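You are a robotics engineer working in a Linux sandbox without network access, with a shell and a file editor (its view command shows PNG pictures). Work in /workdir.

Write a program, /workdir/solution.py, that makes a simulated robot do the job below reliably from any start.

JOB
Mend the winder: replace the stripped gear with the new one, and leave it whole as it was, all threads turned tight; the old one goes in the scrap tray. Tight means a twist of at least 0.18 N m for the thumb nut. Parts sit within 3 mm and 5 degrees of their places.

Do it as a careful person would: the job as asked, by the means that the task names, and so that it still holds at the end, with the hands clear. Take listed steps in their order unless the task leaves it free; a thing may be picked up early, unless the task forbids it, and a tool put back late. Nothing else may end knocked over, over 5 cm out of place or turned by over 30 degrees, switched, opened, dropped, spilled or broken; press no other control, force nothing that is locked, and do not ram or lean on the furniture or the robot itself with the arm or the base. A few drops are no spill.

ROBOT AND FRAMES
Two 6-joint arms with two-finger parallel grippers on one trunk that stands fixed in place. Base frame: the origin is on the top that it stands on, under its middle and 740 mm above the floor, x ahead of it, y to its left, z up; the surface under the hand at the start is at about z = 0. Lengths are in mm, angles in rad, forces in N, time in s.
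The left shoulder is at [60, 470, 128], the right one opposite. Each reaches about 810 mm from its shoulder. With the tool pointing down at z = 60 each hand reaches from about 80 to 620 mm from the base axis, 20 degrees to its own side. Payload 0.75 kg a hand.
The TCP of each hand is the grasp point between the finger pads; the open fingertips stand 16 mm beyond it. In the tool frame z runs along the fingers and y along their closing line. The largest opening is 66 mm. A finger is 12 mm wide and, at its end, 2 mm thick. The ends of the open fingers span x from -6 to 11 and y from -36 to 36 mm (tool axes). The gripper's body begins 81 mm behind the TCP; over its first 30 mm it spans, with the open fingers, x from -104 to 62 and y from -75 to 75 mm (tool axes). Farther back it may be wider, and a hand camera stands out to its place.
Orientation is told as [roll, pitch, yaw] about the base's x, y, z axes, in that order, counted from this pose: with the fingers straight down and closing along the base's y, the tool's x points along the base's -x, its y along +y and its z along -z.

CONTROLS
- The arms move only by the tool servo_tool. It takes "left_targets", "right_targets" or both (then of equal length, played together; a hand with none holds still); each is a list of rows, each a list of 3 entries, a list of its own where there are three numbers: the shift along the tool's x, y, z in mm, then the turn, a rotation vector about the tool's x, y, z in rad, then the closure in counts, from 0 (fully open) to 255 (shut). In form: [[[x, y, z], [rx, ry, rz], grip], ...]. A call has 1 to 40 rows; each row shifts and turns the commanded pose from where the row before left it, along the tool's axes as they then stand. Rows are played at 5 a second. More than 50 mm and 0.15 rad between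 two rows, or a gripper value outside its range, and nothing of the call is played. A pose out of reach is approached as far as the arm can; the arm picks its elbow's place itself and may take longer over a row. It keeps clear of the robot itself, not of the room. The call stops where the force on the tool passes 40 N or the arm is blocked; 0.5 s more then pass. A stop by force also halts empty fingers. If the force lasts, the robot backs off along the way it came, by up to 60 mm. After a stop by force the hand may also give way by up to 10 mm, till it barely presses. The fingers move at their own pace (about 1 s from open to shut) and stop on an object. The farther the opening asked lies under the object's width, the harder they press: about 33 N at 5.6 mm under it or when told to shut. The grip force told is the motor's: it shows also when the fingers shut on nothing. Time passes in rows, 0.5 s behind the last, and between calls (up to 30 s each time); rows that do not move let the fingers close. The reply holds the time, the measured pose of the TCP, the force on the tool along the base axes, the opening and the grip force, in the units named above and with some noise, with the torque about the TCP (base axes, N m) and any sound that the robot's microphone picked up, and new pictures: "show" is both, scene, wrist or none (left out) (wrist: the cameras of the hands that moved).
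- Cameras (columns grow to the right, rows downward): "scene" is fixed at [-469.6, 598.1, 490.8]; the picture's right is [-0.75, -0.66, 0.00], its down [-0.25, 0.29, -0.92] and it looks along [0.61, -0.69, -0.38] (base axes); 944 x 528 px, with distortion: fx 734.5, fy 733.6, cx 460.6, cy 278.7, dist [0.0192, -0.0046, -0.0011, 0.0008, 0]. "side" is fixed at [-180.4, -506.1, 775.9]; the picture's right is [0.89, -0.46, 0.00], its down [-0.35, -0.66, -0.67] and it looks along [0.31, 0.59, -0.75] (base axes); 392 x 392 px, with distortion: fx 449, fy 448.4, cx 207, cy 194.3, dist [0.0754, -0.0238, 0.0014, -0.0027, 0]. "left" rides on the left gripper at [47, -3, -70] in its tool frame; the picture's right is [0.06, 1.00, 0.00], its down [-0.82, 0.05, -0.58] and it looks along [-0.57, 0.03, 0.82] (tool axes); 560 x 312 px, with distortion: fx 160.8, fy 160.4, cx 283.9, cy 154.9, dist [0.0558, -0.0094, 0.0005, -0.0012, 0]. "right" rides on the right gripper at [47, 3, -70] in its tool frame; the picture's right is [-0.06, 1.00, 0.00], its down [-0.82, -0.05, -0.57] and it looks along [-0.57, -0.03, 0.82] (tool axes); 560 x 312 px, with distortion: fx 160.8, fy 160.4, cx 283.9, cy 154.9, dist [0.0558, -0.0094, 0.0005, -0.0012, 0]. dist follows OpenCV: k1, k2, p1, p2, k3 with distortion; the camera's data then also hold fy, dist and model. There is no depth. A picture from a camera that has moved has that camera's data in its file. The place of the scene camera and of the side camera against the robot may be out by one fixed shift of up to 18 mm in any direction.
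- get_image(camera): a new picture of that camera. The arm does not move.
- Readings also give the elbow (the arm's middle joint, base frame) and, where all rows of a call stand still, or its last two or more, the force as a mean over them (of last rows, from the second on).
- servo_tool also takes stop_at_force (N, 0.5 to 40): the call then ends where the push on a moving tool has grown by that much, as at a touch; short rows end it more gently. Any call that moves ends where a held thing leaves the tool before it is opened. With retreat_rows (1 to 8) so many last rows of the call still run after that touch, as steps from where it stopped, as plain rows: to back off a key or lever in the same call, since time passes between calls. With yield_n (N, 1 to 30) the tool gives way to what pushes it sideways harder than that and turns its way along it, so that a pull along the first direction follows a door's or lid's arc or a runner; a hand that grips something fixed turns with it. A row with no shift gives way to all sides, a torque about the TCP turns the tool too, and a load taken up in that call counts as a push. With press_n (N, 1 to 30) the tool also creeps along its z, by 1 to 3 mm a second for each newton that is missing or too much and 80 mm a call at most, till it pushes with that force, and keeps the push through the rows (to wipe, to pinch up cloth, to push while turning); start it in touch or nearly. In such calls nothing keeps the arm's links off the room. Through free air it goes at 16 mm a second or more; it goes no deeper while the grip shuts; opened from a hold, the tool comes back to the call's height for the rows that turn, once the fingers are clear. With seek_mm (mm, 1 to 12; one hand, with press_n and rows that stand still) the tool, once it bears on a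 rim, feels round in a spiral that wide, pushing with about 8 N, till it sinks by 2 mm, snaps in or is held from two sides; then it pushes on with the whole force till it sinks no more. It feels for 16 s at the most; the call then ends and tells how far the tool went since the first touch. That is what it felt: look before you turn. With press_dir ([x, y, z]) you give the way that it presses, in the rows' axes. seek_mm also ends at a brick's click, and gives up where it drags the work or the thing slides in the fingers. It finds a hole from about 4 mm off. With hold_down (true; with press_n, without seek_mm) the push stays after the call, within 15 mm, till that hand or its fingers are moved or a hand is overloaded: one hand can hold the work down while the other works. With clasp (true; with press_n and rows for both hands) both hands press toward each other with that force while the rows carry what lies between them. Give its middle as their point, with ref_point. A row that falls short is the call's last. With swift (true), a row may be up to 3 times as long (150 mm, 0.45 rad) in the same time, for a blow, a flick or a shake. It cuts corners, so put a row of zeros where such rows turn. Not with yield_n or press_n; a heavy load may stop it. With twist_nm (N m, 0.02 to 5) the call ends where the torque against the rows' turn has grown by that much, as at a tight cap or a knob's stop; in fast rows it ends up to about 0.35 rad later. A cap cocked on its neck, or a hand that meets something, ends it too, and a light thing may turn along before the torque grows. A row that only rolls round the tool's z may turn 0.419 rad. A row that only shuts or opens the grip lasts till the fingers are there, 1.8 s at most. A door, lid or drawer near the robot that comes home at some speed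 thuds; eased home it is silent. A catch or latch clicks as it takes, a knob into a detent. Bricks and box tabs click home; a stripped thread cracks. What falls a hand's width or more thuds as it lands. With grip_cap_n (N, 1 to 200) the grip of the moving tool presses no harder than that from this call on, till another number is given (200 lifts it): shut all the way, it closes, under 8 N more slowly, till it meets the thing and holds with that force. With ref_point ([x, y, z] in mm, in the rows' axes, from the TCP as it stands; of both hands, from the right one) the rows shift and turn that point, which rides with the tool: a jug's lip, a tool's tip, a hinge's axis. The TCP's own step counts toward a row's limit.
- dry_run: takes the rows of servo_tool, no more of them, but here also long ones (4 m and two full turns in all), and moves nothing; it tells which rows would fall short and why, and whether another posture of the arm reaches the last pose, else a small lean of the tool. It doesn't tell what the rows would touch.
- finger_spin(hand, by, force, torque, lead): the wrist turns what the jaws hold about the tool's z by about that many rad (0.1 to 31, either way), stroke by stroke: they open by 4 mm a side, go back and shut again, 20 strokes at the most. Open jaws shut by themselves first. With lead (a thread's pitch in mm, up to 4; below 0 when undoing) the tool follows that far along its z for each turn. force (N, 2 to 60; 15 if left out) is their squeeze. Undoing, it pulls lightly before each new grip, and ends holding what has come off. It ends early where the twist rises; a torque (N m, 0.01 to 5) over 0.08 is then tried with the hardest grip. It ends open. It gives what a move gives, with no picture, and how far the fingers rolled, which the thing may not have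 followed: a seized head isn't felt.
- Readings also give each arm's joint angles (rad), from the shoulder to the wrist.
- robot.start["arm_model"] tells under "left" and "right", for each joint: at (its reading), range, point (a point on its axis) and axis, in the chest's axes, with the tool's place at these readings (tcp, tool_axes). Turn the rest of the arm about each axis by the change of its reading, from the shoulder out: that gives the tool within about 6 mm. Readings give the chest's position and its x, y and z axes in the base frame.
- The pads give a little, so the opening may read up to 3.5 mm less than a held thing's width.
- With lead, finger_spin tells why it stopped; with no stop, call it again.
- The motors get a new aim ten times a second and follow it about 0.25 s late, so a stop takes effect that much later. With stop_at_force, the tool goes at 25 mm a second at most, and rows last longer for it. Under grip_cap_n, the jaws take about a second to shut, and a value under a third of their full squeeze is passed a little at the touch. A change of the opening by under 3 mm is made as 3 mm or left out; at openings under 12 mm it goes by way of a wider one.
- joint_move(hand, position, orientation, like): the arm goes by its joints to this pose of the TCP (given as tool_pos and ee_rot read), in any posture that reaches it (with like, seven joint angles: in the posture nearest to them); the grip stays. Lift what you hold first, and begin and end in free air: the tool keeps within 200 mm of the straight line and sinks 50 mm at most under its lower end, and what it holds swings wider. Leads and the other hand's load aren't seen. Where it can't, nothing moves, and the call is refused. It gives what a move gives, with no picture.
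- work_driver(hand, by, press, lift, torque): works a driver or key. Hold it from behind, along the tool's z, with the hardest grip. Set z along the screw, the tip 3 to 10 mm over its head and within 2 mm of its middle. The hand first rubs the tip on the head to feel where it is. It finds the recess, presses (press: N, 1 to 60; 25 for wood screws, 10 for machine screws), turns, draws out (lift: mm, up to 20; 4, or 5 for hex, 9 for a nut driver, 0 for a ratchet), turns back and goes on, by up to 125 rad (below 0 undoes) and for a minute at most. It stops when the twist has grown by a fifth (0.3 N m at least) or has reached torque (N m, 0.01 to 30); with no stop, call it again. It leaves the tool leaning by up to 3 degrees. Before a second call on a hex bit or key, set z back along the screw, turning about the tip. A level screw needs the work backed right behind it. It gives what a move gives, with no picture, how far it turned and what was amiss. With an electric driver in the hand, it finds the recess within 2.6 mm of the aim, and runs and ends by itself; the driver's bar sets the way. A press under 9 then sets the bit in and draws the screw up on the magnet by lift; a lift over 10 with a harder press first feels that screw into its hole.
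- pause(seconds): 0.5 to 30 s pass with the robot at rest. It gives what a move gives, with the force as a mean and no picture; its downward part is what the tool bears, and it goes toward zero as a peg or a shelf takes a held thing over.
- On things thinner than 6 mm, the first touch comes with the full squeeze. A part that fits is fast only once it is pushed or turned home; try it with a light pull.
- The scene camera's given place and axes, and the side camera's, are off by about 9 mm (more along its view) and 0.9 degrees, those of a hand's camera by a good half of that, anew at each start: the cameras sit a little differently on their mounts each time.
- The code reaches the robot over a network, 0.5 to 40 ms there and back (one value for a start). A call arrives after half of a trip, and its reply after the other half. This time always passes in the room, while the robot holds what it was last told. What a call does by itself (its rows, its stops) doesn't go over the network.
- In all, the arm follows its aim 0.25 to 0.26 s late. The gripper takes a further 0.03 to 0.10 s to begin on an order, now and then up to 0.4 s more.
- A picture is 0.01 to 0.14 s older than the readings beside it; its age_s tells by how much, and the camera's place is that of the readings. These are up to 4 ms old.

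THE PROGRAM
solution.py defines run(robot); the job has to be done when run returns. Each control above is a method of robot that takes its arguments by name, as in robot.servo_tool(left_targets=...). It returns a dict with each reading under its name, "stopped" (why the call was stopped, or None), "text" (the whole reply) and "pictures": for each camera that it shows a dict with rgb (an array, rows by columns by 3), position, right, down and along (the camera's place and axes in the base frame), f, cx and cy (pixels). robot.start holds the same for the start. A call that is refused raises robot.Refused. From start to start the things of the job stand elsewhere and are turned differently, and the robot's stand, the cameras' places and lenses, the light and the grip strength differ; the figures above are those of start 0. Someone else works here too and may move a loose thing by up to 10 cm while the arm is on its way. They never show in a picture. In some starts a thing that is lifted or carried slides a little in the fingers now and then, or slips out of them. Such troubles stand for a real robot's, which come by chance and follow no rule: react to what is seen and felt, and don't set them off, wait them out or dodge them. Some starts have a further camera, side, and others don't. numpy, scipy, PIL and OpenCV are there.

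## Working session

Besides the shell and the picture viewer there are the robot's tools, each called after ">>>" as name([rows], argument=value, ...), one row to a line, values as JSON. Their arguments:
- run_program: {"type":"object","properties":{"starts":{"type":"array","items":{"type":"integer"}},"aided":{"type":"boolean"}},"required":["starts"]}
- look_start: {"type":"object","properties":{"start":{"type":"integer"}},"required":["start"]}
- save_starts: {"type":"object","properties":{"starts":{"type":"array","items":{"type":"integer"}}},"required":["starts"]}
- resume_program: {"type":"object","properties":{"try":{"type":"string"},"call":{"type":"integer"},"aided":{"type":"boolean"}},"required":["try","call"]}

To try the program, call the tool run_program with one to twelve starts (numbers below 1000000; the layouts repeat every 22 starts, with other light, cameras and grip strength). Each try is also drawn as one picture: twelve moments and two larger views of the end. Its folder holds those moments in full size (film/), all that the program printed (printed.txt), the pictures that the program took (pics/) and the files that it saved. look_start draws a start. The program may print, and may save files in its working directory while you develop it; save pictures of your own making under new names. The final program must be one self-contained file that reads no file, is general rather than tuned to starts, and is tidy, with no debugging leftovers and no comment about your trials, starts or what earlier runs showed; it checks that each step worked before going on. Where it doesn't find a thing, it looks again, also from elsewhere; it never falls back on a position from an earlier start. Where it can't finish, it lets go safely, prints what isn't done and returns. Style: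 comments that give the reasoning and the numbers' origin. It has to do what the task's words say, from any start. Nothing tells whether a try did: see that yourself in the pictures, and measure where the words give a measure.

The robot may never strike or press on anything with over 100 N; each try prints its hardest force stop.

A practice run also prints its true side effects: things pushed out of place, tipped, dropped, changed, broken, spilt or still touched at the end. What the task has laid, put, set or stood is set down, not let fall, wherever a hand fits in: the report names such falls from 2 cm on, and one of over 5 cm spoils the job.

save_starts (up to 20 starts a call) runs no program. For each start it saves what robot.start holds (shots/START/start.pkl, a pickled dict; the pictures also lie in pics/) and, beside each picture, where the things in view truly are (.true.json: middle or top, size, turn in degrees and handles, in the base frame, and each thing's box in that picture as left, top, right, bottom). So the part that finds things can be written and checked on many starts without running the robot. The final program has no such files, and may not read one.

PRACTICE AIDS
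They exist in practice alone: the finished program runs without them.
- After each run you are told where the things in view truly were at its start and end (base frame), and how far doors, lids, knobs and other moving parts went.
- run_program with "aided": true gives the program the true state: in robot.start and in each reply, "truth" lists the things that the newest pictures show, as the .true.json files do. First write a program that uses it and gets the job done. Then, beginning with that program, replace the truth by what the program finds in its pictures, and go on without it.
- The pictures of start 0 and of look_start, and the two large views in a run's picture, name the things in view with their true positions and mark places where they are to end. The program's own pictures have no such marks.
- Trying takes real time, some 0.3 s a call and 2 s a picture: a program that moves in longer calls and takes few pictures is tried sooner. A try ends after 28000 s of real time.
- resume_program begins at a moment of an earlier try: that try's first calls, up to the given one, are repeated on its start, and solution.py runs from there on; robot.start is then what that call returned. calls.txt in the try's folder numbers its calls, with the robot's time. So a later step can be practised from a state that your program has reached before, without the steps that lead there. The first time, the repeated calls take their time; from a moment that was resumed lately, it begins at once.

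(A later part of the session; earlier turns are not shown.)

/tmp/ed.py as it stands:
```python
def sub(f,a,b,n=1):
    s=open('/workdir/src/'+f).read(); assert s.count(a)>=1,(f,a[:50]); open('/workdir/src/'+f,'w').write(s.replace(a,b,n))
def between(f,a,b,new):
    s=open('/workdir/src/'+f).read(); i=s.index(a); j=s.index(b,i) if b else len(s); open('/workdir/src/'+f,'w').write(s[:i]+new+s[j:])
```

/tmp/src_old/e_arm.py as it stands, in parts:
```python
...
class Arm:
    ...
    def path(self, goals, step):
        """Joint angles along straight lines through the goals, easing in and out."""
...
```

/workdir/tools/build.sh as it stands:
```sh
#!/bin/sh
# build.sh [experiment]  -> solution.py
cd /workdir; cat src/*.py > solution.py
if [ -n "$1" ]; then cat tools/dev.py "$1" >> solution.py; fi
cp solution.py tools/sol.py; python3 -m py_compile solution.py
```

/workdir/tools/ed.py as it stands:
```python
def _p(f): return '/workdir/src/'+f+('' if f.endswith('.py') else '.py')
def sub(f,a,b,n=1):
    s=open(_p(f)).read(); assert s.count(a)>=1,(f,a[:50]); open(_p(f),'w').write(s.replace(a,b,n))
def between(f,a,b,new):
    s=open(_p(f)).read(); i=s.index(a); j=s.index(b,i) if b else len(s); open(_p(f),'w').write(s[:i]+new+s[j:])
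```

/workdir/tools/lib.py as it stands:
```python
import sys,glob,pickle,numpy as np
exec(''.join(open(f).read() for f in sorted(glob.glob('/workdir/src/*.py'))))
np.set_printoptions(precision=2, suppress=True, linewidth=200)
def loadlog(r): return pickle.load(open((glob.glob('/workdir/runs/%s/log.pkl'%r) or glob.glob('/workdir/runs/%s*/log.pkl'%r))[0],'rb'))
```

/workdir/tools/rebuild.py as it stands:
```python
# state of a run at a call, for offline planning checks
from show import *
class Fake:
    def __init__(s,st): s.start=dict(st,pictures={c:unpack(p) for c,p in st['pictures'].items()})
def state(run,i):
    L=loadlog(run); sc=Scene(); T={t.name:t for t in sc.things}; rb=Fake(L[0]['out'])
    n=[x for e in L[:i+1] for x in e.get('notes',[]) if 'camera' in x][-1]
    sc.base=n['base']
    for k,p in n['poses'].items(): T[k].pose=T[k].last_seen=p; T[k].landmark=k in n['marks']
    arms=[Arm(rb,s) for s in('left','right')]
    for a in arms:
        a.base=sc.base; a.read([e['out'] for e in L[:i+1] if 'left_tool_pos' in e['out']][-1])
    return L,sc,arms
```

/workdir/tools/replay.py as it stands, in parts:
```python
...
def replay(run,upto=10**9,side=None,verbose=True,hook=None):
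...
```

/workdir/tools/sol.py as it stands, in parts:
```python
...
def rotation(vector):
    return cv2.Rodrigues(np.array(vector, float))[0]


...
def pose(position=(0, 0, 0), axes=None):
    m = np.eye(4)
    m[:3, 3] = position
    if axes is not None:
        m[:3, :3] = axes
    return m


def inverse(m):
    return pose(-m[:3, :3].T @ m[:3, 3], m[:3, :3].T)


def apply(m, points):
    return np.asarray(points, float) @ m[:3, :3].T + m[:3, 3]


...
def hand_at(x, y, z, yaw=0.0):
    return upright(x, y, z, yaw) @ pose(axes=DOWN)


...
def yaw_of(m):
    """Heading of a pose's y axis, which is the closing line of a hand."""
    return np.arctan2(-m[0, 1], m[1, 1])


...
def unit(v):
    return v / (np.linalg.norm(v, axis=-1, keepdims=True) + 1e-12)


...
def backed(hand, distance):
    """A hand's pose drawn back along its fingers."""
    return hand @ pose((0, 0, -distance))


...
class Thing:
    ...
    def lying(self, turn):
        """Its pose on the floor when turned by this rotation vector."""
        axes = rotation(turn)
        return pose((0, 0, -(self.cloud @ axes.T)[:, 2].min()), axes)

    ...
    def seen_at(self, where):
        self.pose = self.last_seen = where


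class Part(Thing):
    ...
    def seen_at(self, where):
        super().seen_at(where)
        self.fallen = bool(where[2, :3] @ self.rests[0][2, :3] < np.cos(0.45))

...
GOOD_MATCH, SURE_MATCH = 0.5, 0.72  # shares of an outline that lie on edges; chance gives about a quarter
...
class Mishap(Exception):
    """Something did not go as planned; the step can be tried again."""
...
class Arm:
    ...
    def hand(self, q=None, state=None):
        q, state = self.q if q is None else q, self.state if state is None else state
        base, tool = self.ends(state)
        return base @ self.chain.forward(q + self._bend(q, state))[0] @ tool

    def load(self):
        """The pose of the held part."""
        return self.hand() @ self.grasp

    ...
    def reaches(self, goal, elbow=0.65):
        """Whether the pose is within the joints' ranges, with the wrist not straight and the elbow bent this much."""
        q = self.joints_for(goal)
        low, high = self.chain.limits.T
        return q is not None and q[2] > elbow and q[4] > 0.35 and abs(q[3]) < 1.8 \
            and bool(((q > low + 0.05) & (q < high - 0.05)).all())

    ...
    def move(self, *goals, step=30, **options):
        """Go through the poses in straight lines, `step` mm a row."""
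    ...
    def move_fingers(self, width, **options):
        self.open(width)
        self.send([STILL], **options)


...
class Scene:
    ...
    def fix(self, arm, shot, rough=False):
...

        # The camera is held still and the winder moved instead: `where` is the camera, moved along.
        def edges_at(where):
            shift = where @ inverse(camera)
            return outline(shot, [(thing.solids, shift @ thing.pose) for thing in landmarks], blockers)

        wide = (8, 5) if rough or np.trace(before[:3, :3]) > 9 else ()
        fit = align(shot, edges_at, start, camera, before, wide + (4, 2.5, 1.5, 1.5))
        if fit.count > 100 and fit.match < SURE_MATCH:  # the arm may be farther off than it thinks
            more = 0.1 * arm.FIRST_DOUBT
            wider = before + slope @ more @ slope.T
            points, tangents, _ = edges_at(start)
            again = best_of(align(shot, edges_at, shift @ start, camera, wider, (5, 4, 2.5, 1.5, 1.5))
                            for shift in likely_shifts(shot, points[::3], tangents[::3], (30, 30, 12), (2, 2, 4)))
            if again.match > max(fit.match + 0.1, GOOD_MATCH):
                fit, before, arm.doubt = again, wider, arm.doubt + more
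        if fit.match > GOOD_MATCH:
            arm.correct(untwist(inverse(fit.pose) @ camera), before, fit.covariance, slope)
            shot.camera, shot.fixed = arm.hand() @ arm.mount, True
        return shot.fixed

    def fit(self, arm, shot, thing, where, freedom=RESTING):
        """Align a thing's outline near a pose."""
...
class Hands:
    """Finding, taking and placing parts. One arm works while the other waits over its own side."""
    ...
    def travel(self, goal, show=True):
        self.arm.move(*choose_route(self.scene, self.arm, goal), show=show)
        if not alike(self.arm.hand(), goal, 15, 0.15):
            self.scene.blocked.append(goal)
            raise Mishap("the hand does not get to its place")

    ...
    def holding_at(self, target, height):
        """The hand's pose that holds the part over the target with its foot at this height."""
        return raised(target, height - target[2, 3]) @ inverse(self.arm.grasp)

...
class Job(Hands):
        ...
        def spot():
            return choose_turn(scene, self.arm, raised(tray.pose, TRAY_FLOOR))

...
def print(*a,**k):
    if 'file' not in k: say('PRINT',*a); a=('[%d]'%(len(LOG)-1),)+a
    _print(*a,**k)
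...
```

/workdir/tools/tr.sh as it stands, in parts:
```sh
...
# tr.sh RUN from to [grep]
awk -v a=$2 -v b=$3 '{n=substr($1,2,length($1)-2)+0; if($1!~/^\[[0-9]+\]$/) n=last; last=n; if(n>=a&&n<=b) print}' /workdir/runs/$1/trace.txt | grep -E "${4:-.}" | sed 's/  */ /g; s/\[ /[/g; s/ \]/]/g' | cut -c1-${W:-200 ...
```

View /tmp/a.png

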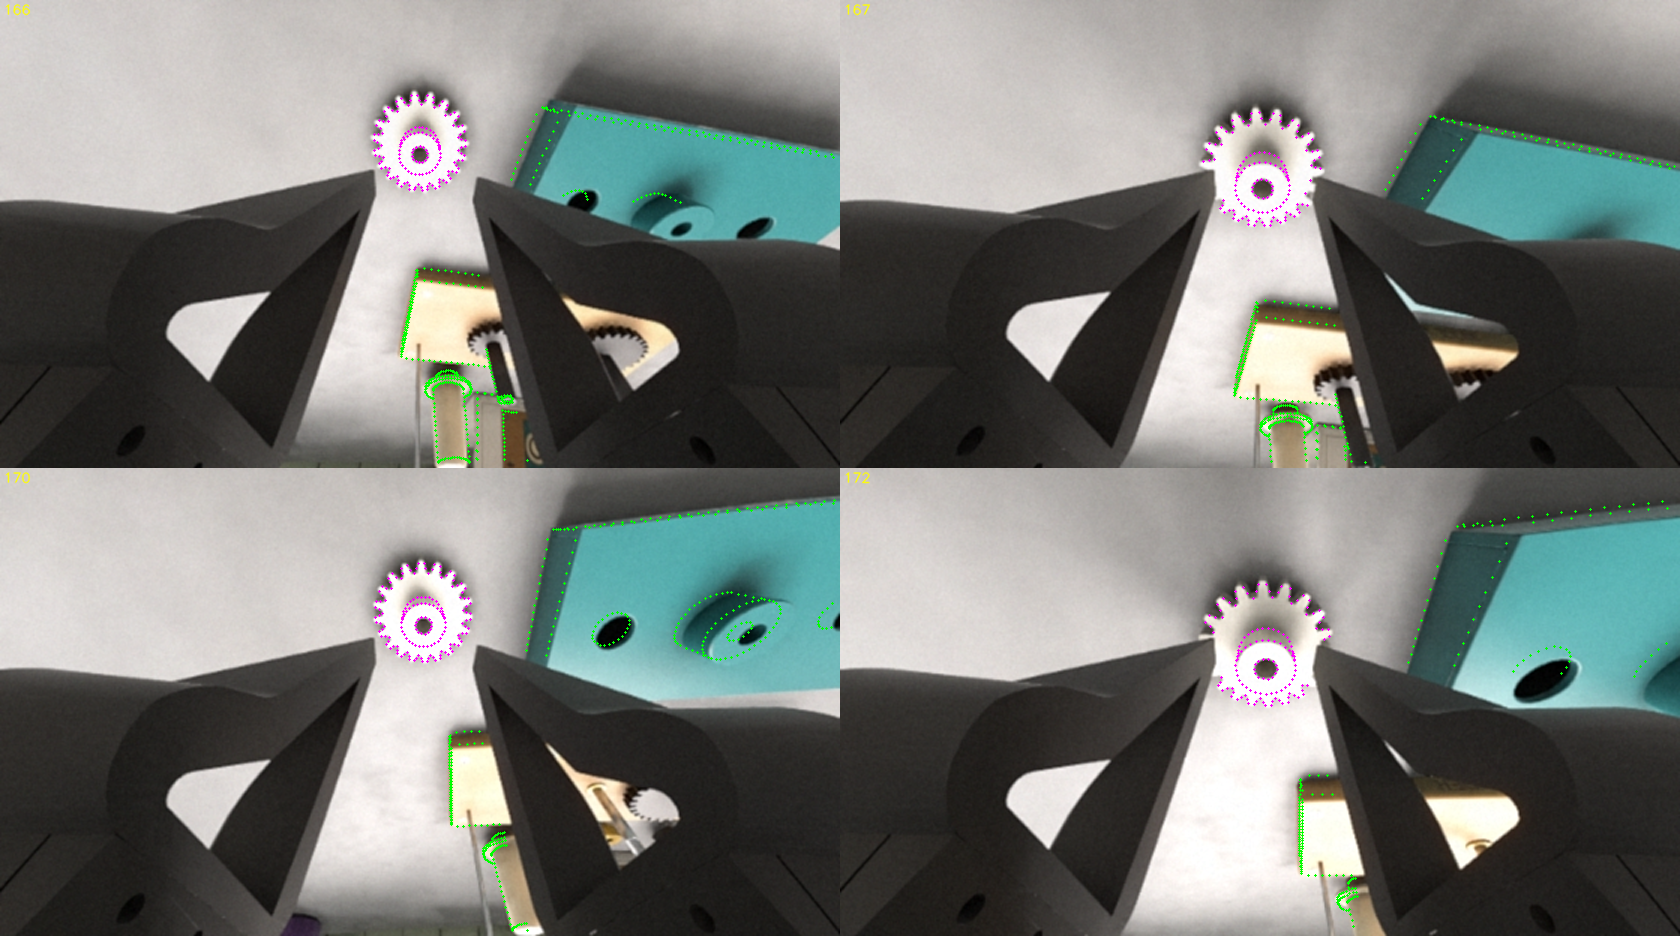

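```bash
cd /workdir/tools; cat replay.py; grep -E "\] fix " ../runs/022*/trace.txt | awk '{s=$0; sub(/.*moved \[/,"",s); sub(/\].*/,"",s); split(s,a," "); if (a[1]^2+a[2]^2+a[3]^2>16) print}' | sed 's/..\/runs\///; s/\/trace.txt//' | awk -F'[][]' '$2>11' | cut -c1-150; grep -E "\] fix . False" ../runs/022*/trace.txt | awk '{split($5,a,"/"); if(a[2]>60) print}' | cut -c1-150
```

```text
# replay the fixes of a run through the current filter
from show import *
from rebuild import Fake
import builtins
def replay(run,upto=10**9,side=None,verbose=True,hook=None):
    L=loadlog(run); sc=Scene(); T={t.name:t for t in sc.things}; rb=Fake(L[0]['out'])
    arms={s:Arm(rb,s) for s in('left','right')}; ready=set(); first=True; res=[]
    G=globals(); 
    for i,e in enumerate(L[:upto+1]):
        ns=[x for x in e.get('notes',[]) if 'camera' in x]
        if not ns: continue
        n=ns[-1]; a=arms[n['side']]
        if first:
            for b in arms.values(): b.base=n['base']
            first=False
        if side and n['side']!=side: continue
        sc.base=n['base']
        for t in sc.things: t.pose=n['poses'].get(t.name); t.landmark=t.name in n['marks']
        a.read([x['out'] for x in L[:i+1] if n['side']+'_tool_pos' in x['out']][-1])
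        a.held=T.get(n['held']); a.grasp=n['grasp']
        s=Shot(unpack(e['out']['pictures'][n['side']])); h0=a.hand(); FIT.clear()
        if hook: hook(i,sc,a,s)
        ok=sc.fix(a,s,rough=a not in ready)
        if ok: ready.add(a)
        h=a.hand(); f=FIT[-1] if FIT else None
        res.append((i,ok,[(x.match,x.count) for x in FIT],h[:3,3]-h0[:3,3],h[:3,3]-n['hand'][:3,3]))
        if verbose: print(i,a.side[0],ok,' '.join('%.2f/%d'%(x.match,x.count) for x in FIT),'hand',h[:3,3].round(1),'moved',(h[:3,3]-h0[:3,3]).round(1),'%.1fdeg'%np.degrees(np.linalg.norm(untwist(inverse(h)@h0)[3:])),'vs run',(h[:3,3]-n['hand'][:3,3]).round(1),'age',e['out']['pictures'][n['side']].get('age_s'))
    return L,sc,arms,res
import lib
FIT=[]; _al=lib.align
def _w(*a,**k):
    r=_al(*a,**k); FIT.append(r); return r
lib.align=_w
if __name__=='__main__':
    replay(sys.argv[1],int(sys.argv[2]),sys.argv[3] if len(sys.argv)>3 else None)
022_start1:[166] fix l True 0.61/113 hand [-155.6 -134.2   85. ] yaw 0.10 moved [-4.4  0.7  7.3] 1.8deg
022_start1:[167] fix l True 0.84/111 hand [-152. -139.   47.] yaw 0.14 moved [ 5.4 -2.3 -0.8] 1.7deg
022_start1:[178] fix l True 0.52/109 hand [ -2.1   7.5 109.8] yaw 1.31 moved [-2.9  6.7 -4.7] 1.0deg
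022_start19:[13] fix r True 0.93/651 hand [ -94.2 -161.1  249.2] yaw -0.29 moved [-9.5 -8.3  3. ] 4.4deg
022_start28:[297] fix l True 0.46/212 hand [110.7 100.4  74.8] yaw 1.33 moved [-4.   0.7 -1.4] 1.1deg
022_start29:[301] fix l True 0.84/123 hand [-130.3 -133.2   93.7] yaw -0.01 moved [-3.1  1.4  6. ] 1.7deg
```

```bash
cd /workdir/tools; python3 - <<'E'
from ed import *
sub('g_scene','''        if fit.count > 100 and fit.match < SURE_MATCH:  # the arm may be farther off than it thinks
''','''        points, tangents, _ = edges_at(start)
        # The arm may be farther off than it thinks. A corner of the plate alone would fit in too many places.
        if fit.match < SURE_MATCH and fit.count > 100 and (points[:, 2] > 30).sum() > 40:
''')
sub('g_scene','''            points, tangents, _ = edges_at(start)
            again''','''            again''')
E
python3 replay.py 022_start28 305 | tail -12 | cut -c1-200;  python3 replay.py 022_start29 305 | tail -5| cut -c1-200; python3 replay.py 022_start1 180 | tail -12| cut -c1-200; python3 show.py 022_start28 "[296,297]" 2 1.5
```

```text
260 l True 0.73/258 hand [-1.1  0.3 83. ] moved [ 0.1  0.  -0. ] 0.1deg vs run [0. 0. 0.] age 0.065
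267 l True 0.75/244 hand [ 0.5 -0.5 79.9] moved [-0.3 -0.2  0. ] 0.1deg vs run [0. 0. 0.] age 0.076
273 l True 0.75/247 hand [-0.   0.6 82.4] moved [-0.1  0.  -0. ] 0.1deg vs run [0. 0. 0.] age 0.066
279 l True 0.82/241 hand [-0.1 -0.2 78.5] moved [-0.1 -0.  -0.1] 0.1deg vs run [0. 0. 0.] age 0.09
285 l True 0.74/245 hand [-0.3  0.4 81.2] moved [0.2 0.3 0.1] 0.1deg vs run [0. 0. 0.] age 0.09
296 l True 0.66/392 0.70/399 0.67/392 0.60/397 0.56/391 0.73/398 0.42/455 hand [  0.7  -0.8 130.8] moved [ 0.4 -0.5 -0.1] 0.5deg vs run [0. 0. 0.] age 0.078
297 l True 0.69/190 0.85/185 0.62/172 0.56/215 0.50/146 0.57/156 0.46/212 hand [110.7 100.4  74.8] moved [-4.   0.7 -1.4] 1.1deg vs run [0. 0. 0.] age 0.071
298 l True 0.69/83 hand [111.3  89.9  37.4] moved [ 0.4  0.4 -0.2] 0.1deg vs run [0. 0. 0.] age 0.079
299 l True 0.53/52 hand [112.6  84.4  20.7] moved [-0.1 -0.1  0.1] 0.0deg vs run [0. 0. 0.] age 0.095
302 l True 0.59/80 hand [112.6  83.1  38.7] moved [-0.3 -0.2  0. ] 0.0deg vs run [0. 0. 0.] age 0.075
303 l True 0.90/116 hand [ -0.1  61.7 117.8] moved [-0.8 -0.2  0.8] 0.2deg vs run [0. 0. 0.] age 0.085
304 l True 0.83/101 hand [  0.8  62.5 101.2] moved [0.2 0.1 0.1] 0.0deg vs run [0. 0. 0.] age 0.067
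300 l True 0.90/139 hand [-129.3 -134.7  122.9] moved [-0.2 -0.3  0.6] 0.1deg vs run [0. 0. 0.] age 0.037
301 l True 0.69/136 hand [-127.5 -134.6   87.6] moved [-0.3 -0.  -0.1] 0.0deg vs run [ 2.8 -1.4 -6.1] age 0.04
303 l True 0.93/166 hand [-127.3 -134.8  139.4] moved [0.  0.1 0.2] 0.0deg vs run [ 2.1 -1.9 -4.1] age 0.045
304 l True 0.87/146 hand [-127.8 -133.   123.7] moved [-0.1  0.1  0.1] 0.0deg vs run [ 1.8 -1.7 -4.2] age 0.019
305 l True 0.70/133 hand [-129.5 -134.3   88.7] moved [-0.1 -0.   0. ] 0.0deg vs run [ 1.8 -1.1 -4.1] age 0.035
157 l False 0.00/0 hand [  0.7 290.5  52.7] moved [-0.1 -0.  -0. ] 0.0deg vs run [0. 0. 0.] age 0.023
164 l True 0.85/42 hand [  1.9 293.3  87.4] moved [ 0.  0. -0.] 0.0deg vs run [0. 0. 0.] age 0.046
165 l True 0.75/42 hand [  2.  293.2  87.5] moved [ 0.1 -0.1  0.1] 0.0deg vs run [0. 0. 0.] age 0.04
166 l True 0.67/138 0.74/138 0.77/138 0.77/138 0.80/138 0.61/126 0.61/113 hand [-155.6 -134.2   85. ] moved [-4.4  0.7  7.3] 1.8deg vs run [0. 0. 0.] age 0.03
167 l True 0.58/112 hand [-157.2 -135.6   47.7] moved [ 0.3  1.1 -0. ] 0.3deg vs run [-5.2  3.4  0.7] age 0.03
169 l True 0.78/156 hand [-157.7 -135.7   91.6] moved [-0.   0.2  0.2] 0.2deg vs run [-5.6  3.7  1.9] age 0.03
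170 l True 0.93/78 hand [-155.8 -136.    81.2] moved [ 0.1  0.1 -0.1] 0.1deg vs run [-5.3  4.   1.5] age 0.037
171 l True 0.82/77 hand [-157.7 -136.1   55.4] moved [-0.1 -0.  -0.3] 0.0deg vs run [-5.2  4.   1.4] age 0.027
172 l True 0.57/75 hand [-157.1 -136.6   37.4] moved [-0.  -0.1 -0.1] 0.1deg vs run [-5.3  4.3  1.6] age 0.037
177 l True 0.82/64 hand [-156.8 -135.7   44.5] moved [-0. -0. -0.] 0.1deg vs run [-5.2  4.2  1.5] age 0.027
178 l True 0.48/151 0.77/144 0.55/152 0.39/111 0.63/151 0.56/118 0.45/97 hand [ -3.1   6.5 109.9] moved [-0.8  4.1 -5.5] 1.6deg vs run [-1. -1.  0.] age 0.037
179 l True 0.69/149 0.67/149 0.61/152 0.46/164 0.31/103 0.41/85 0.51/145 hand [  0.4  -2.  100. ] moved [-0.  -0.1  0. ] 0.1deg vs run [-0.9 -1.   0.1] age 0.034
```

View /tmp/a.png

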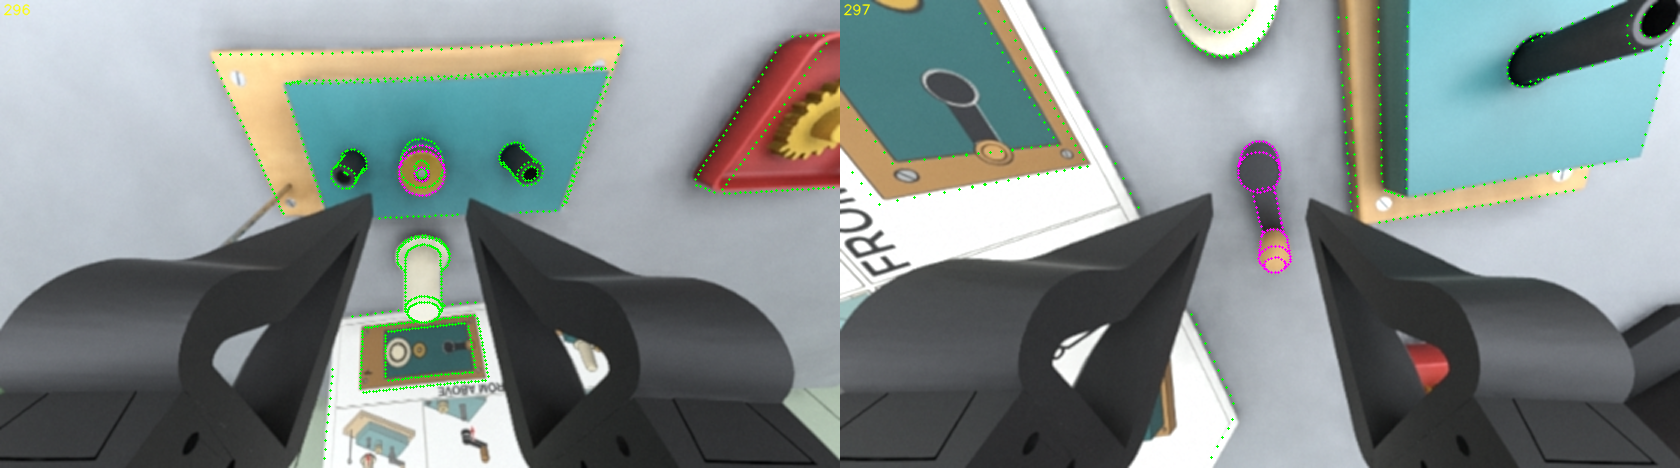

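```bash
cd /workdir/tools; python3 - <<'E'
from ed import *
sub('g_scene','''        points, tangents, _ = edges_at(start)
        # The arm may be farther off than it thinks. A corner of the plate alone would fit in too many places.
        if fit.match < SURE_MATCH and fit.count > 100 and (points[:, 2] > 30).sum() > 40:
''','''        if fit.count > 100 and fit.match < SURE_MATCH:  # the arm may be farther off than it thinks
''')
sub('g_scene','''            again = best_of''','''            points, tangents, _ = edges_at(start)
            again = best_of''')
sub('g_scene','''            if again.match > max(fit.match + 0.1, GOOD_MATCH):
''','''            if again.match > max(fit.match + 0.2, 0.65):  # a wrong place can gain 0.15 on the plate's chamfer
''')
E
nproc; cat > /tmp/rp.py <<'E'
import sys; sys.path.insert(0,'/workdir/tools')
from replay import *
r=sys.argv[1]
L,sc,arms,res=replay(r,10**9,verbose=False)
for i,ok,f,mv,vs in res:
    if len(f)>1 and (max(x[0] for x in f[1:])>f[0][0]+.1 or f[0][0]<.6): print(r,i,ok,'%.2f/%d'%f[0],'best %.2f'%max(x[0] for x in f[1:]),mv.round(1),vs.round(1))
E
ls ../runs | grep -E "^02[12]" | xargs -P 4 -n1 python3 /tmp/rp.py 2>&1 | tail -50
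```

```text
2
021_start12 88 True 0.67/128 best 0.90 [-3.2  1.   5.2] [-3.   1.   5.1]
021_start16 40 True 0.59/122 best 0.83 [-1.6  2.2 -1.9] [-1.3  1.7 -1.6]
021_start16 216 True 0.63/232 best 0.76 [-0.   0.1 -0.1] [ 0.  -0.   0.1]
021_start4 5 True 0.38/781 best 0.78 [-11.2   5.8   0.2] [-11.2   5.8   0.3]
021_start7 20 True 0.69/103 best 0.89 [-0.1 -4.3 -3.3] [ 0.7 -4.5 -3.2]
022_start1 166 True 0.67/138 best 0.80 [-0.5 -0.5 -0.4] [ 3.9 -1.2 -7.7]
022_start1 294 True 0.67/142 best 0.83 [-0.1 -0.  -0.1] [-0.5  0.1  0.5]
022_start13 46 True 0.38/199 best 0.83 [0.3 0.7 0. ] [0. 0. 0.]
022_start13 57 True 0.54/201 best 0.84 [-0.2 -0.1  0.1] [0. 0. 0.]
022_start13 63 True 0.71/199 best 0.82 [-0.  -0.3  0.1] [-0.1 -0.   0.2]
022_start13 78 True 0.70/213 best 0.81 [-0.  -0.4  0.1] [-0.1  0.   0.1]
022_start18 66 True 0.39/160 best 0.81 [ 0.9 -0.8 -0.3] [0. 0. 0.]
022_start18 70 True 0.71/160 best 0.83 [-0.5 -0.1  0. ] [ 0.1  0.  -0. ]
022_start18 84 True 0.68/163 best 0.82 [ 0.1 -0.2  0. ] [ 0.  -0.2  0.1]
022_start18 96 True 0.52/211 best 0.78 [0.  0.6 0.6] [ 0.1 -0.3  0.1]
022_start18 214 True 0.49/204 best 0.77 [ 0.3 -0.5  0.4] [-0. -0. -0.]
022_start18 237 True 0.64/212 best 0.82 [0.  0.1 0.1] [ 0.6 -0.7 -0.1]
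022_start18 264 True 0.66/238 best 0.89 [-0.1 -0.3 -0.3] [ 1.2 -0.4 -0.3]
022_start29 301 True 0.69/136 best 0.96 [-3.1  1.4  6. ] [0. 0. 0.]
022_start28 76 True 0.62/206 best 0.86 [-0.1 -0.  -0.2] [0. 0. 0.]
022_start28 81 True 0.57/210 best 0.87 [ 0.4 -0.1 -0. ] [0. 0. 0.]
022_start28 245 True 0.60/265 best 0.82 [0.7 0.4 0.2] [0. 0. 0.]
022_start28 297 True 0.69/190 best 0.85 [-2.5  0.2 -0. ] [ 1.5 -0.4  1.3]
022_start4 5 True 0.42/782 best 0.76 [-11.2   5.1   0.5] [0. 0. 0.]
022_start4 68 True 0.54/170 best 0.86 [-0.1  0.2 -0.2] [0. 0. 0.]
022_start4 83 True 0.45/174 best 0.86 [-0.3  0.1  0. ] [0. 0. 0.]
022_start4 91 True 0.58/176 best 0.88 [ 0.1  0.3 -0. ] [0. 0. 0.]
022_start4 100 True 0.57/252 best 0.78 [-0.1 -0.6  0.4] [0. 0. 0.]
022_start4 221 True 0.52/207 best 0.77 [ 0.2 -0.1 -0.1] [0. 0. 0.]
022_start4 245 True 0.51/216 best 0.76 [ 0.2  0.  -0.2] [0. 0. 0.]
022_start4 260 True 0.44/196 best 0.78 [-0.2  0.   0. ] [0. 0. 0.]
```

```bash
cd /workdir/tools; python3 - <<'E'
from ed import *
sub('g_scene','fit.count > 100 and fit.match < SURE_MATCH:','fit.count > 130 and fit.match < 0.6:')
sub('g_scene','''            if again.match > max(fit.match + 0.2, 0.65):  # a wrong place can gain 0.15 on the plate's chamfer
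''','''            if again.match > max(fit.match + 0.15, 0.65):
''')
E
cat > /tmp/e2.py <<'E'

# experiment: make parts fall over when they are first laid aside
DONE=set(); _sd=Hands.set_down
def sd(s,spot):
    a=s.arm; p=a.held; sc=s.scene
    if p.name in DONE or p not in (sc.cone,sc.crank,sc.nut): return _sd(s,spot)
    DONE.add(p.name)
    if p is sc.nut:
        _sd(s,spot); p.seen_at(p.pose@p.lying((np.pi,0,0))); raise Mishap('TEST nut declared inverted')
    s.travel(s.holding_at(spot,spot[2,3]+45))
    u=unit((spot[:3,3]-apply(sc.base,a.chain.shoulder))*[1,1,0])
    if p is sc.crank: u=a.load()[:3,1]*[1,1,0]
    m=a.load(); g=pose(m[:3,3]-[0,0,10],rotation(u*1.0)@m[:3,:3])@inverse(a.grasp)
    if not a.reaches(g): g=pose(m[:3,3]-[0,0,10],rotation(-u*1.0)@m[:3,:3])@inverse(a.grasp)
    a.move(g); a.move_fingers(50); p.last_seen=a.load(); a.held=None; a.move(backed(a.hand(),40)); a.move(hand_at(*a.hand()[:2,3],170,yaw_of(a.hand())))
    raise Mishap('TEST dropped')
Hands.set_down=sd
STOP_AFTER='taking the cover'
E
cd ..; tools/build.sh /tmp/e2.py
```

```text
(no output)
```

>>> run_program(starts=[5,0], aided=true)

```text
start 5: the program ran to its end; ended at 401 s after 171 calls; force stops 0; side effects: none; picture: runs/023_start5/film.png
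truly, at the start (base frame, mm): drive gear middle [235.0, 160.0, 47.0], turned -90.0 degrees; cone gear middle [235.0, 55.0, 44.0], turned -90.0 degrees; new gear middle [307.0, -101.0, 11.0], turned -74.0 degrees; gear cover middle [235.0, 115.0, 37.0], turned -90.0 degrees; thumb nut middle [235.0, 100.0, 65.0], turned -90.0 degrees; crank middle [235.0, 181.0, 88.0], turned -90.0 degrees; yarn cone middle [235.0, 55.0, 99.0], turned -90.0 degrees; winder scrap top [230.0, 390.0, 4.0], turned -90.0 degrees; scrap tray middle [230.0, 390.0, 11.0], turned -90.0 degrees; leaflet middle [535.0, 228.0, 133.0], turned -79.0 degrees; yarn cake middle [565.0, -405.0, 30.0], turned -180.0 degrees; yarn cake middle [600.0, -510.0, 30.0], turned -180.0 degrees
truly, at the end (base frame, mm): drive gear middle [235.0, 160.0, 47.0], turned -89.0 degrees; cone gear middle [235.0, 55.0, 44.0], turned -89.0 degrees; new gear middle [112.0, -47.0, 11.0], turned -108.0 degrees; gear cover middle [235.0, 115.0, 37.0], turned -90.0 degrees; thumb nut middle [246.0, 272.0, 6.0], turned -90.0 degrees; crank middle [-10.0, 226.0, 20.0], turned -61.0 degrees; yarn cone middle [348.0, 266.0, 41.0], turned -26.0 degrees; winder scrap top [230.0, 390.0, 4.0], turned -90.0 degrees; scrap tray middle [230.0, 390.0, 11.0], turned -90.0 degrees; leaflet middle [561.0, 233.0, 133.0], turned -79.0 degrees; yarn cake middle [565.0, -405.0, 30.0], turned -180.0 degrees; yarn cake middle [600.0, -510.0, 30.0], turned -180.0 degrees; yarn cake middle [600.0, -300.0, 30.0], turned -180.0 degrees
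[37] While taking the yarn cone off: TEST dropped.
[67] While taking the crank off: TEST dropped.
[135] While taking the thumb nut off: TEST nut declared inverted.

start 0: the program ran to its end; ended at 313 s after 146 calls; force stops 1, the hardest at 47 N; side effects: none; picture: runs/023_start0/film.png
truly, at the start (base frame, mm): drive gear middle [135.0, 60.0, 47.0], turned -90.0 degrees; cone gear middle [135.0, -45.0, 44.0], turned -90.0 degrees; new gear middle [46.0, -242.0, 11.0], turned 80.0 degrees; gear cover middle [135.0, 15.0, 37.0], turned -90.0 degrees; thumb nut middle [135.0, 0.0, 65.0], turned -90.0 degrees; crank middle [135.0, 81.0, 88.0], turned -90.0 degrees; yarn cone middle [135.0, -45.0, 99.0], turned -90.0 degrees; winder scrap top [130.0, 290.0, 4.0], turned -90.0 degrees; leaflet middle [390.0, 130.0, 133.0], turned -86.0 degrees; scrap tray middle [130.0, 290.0, 11.0], turned -90.0 degrees; yarn cake middle [500.0, -400.0, 30.0], turned -180.0 degrees
truly, at the end (base frame, mm): drive gear middle [135.0, 60.0, 47.0], turned -89.0 degrees; cone gear middle [135.0, -45.0, 44.0], turned -90.0 degrees; new gear middle [46.0, -242.0, 11.0], turned 80.0 degrees; gear cover middle [135.0, 15.0, 37.0], turned -90.0 degrees; thumb nut middle [131.0, 175.0, 6.0], turned -162.0 degrees; crank middle [244.0, 110.0, 20.0], turned -109.0 degrees; yarn cone middle [13.0, -121.0, 41.0], turned -90.0 degrees; winder scrap top [130.0, 290.0, 4.0], turned -90.0 degrees; scrap tray middle [130.0, 290.0, 11.0], turned -90.0 degrees; yarn cake middle [465.0, -505.0, 30.0], turned -180.0 degrees; yarn cake middle [500.0, -400.0, 30.0], turned -180.0 degrees; leaflet middle [481.0, 137.0, 133.0], turned -84.0 degrees; yarn cake middle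 [500.0, -610.0, 30.0], turned -180.0 degrees
[21] While taking the yarn cone off: stopped in row 12 (right hand): the force on the tool passed its limit at 47 N (the readings are from after the stop); the commanded pose is now the measured one.
[45] While taking the crank off: TEST dropped.
[106] While taking the thumb nut off: TEST nut declared inverted.
```

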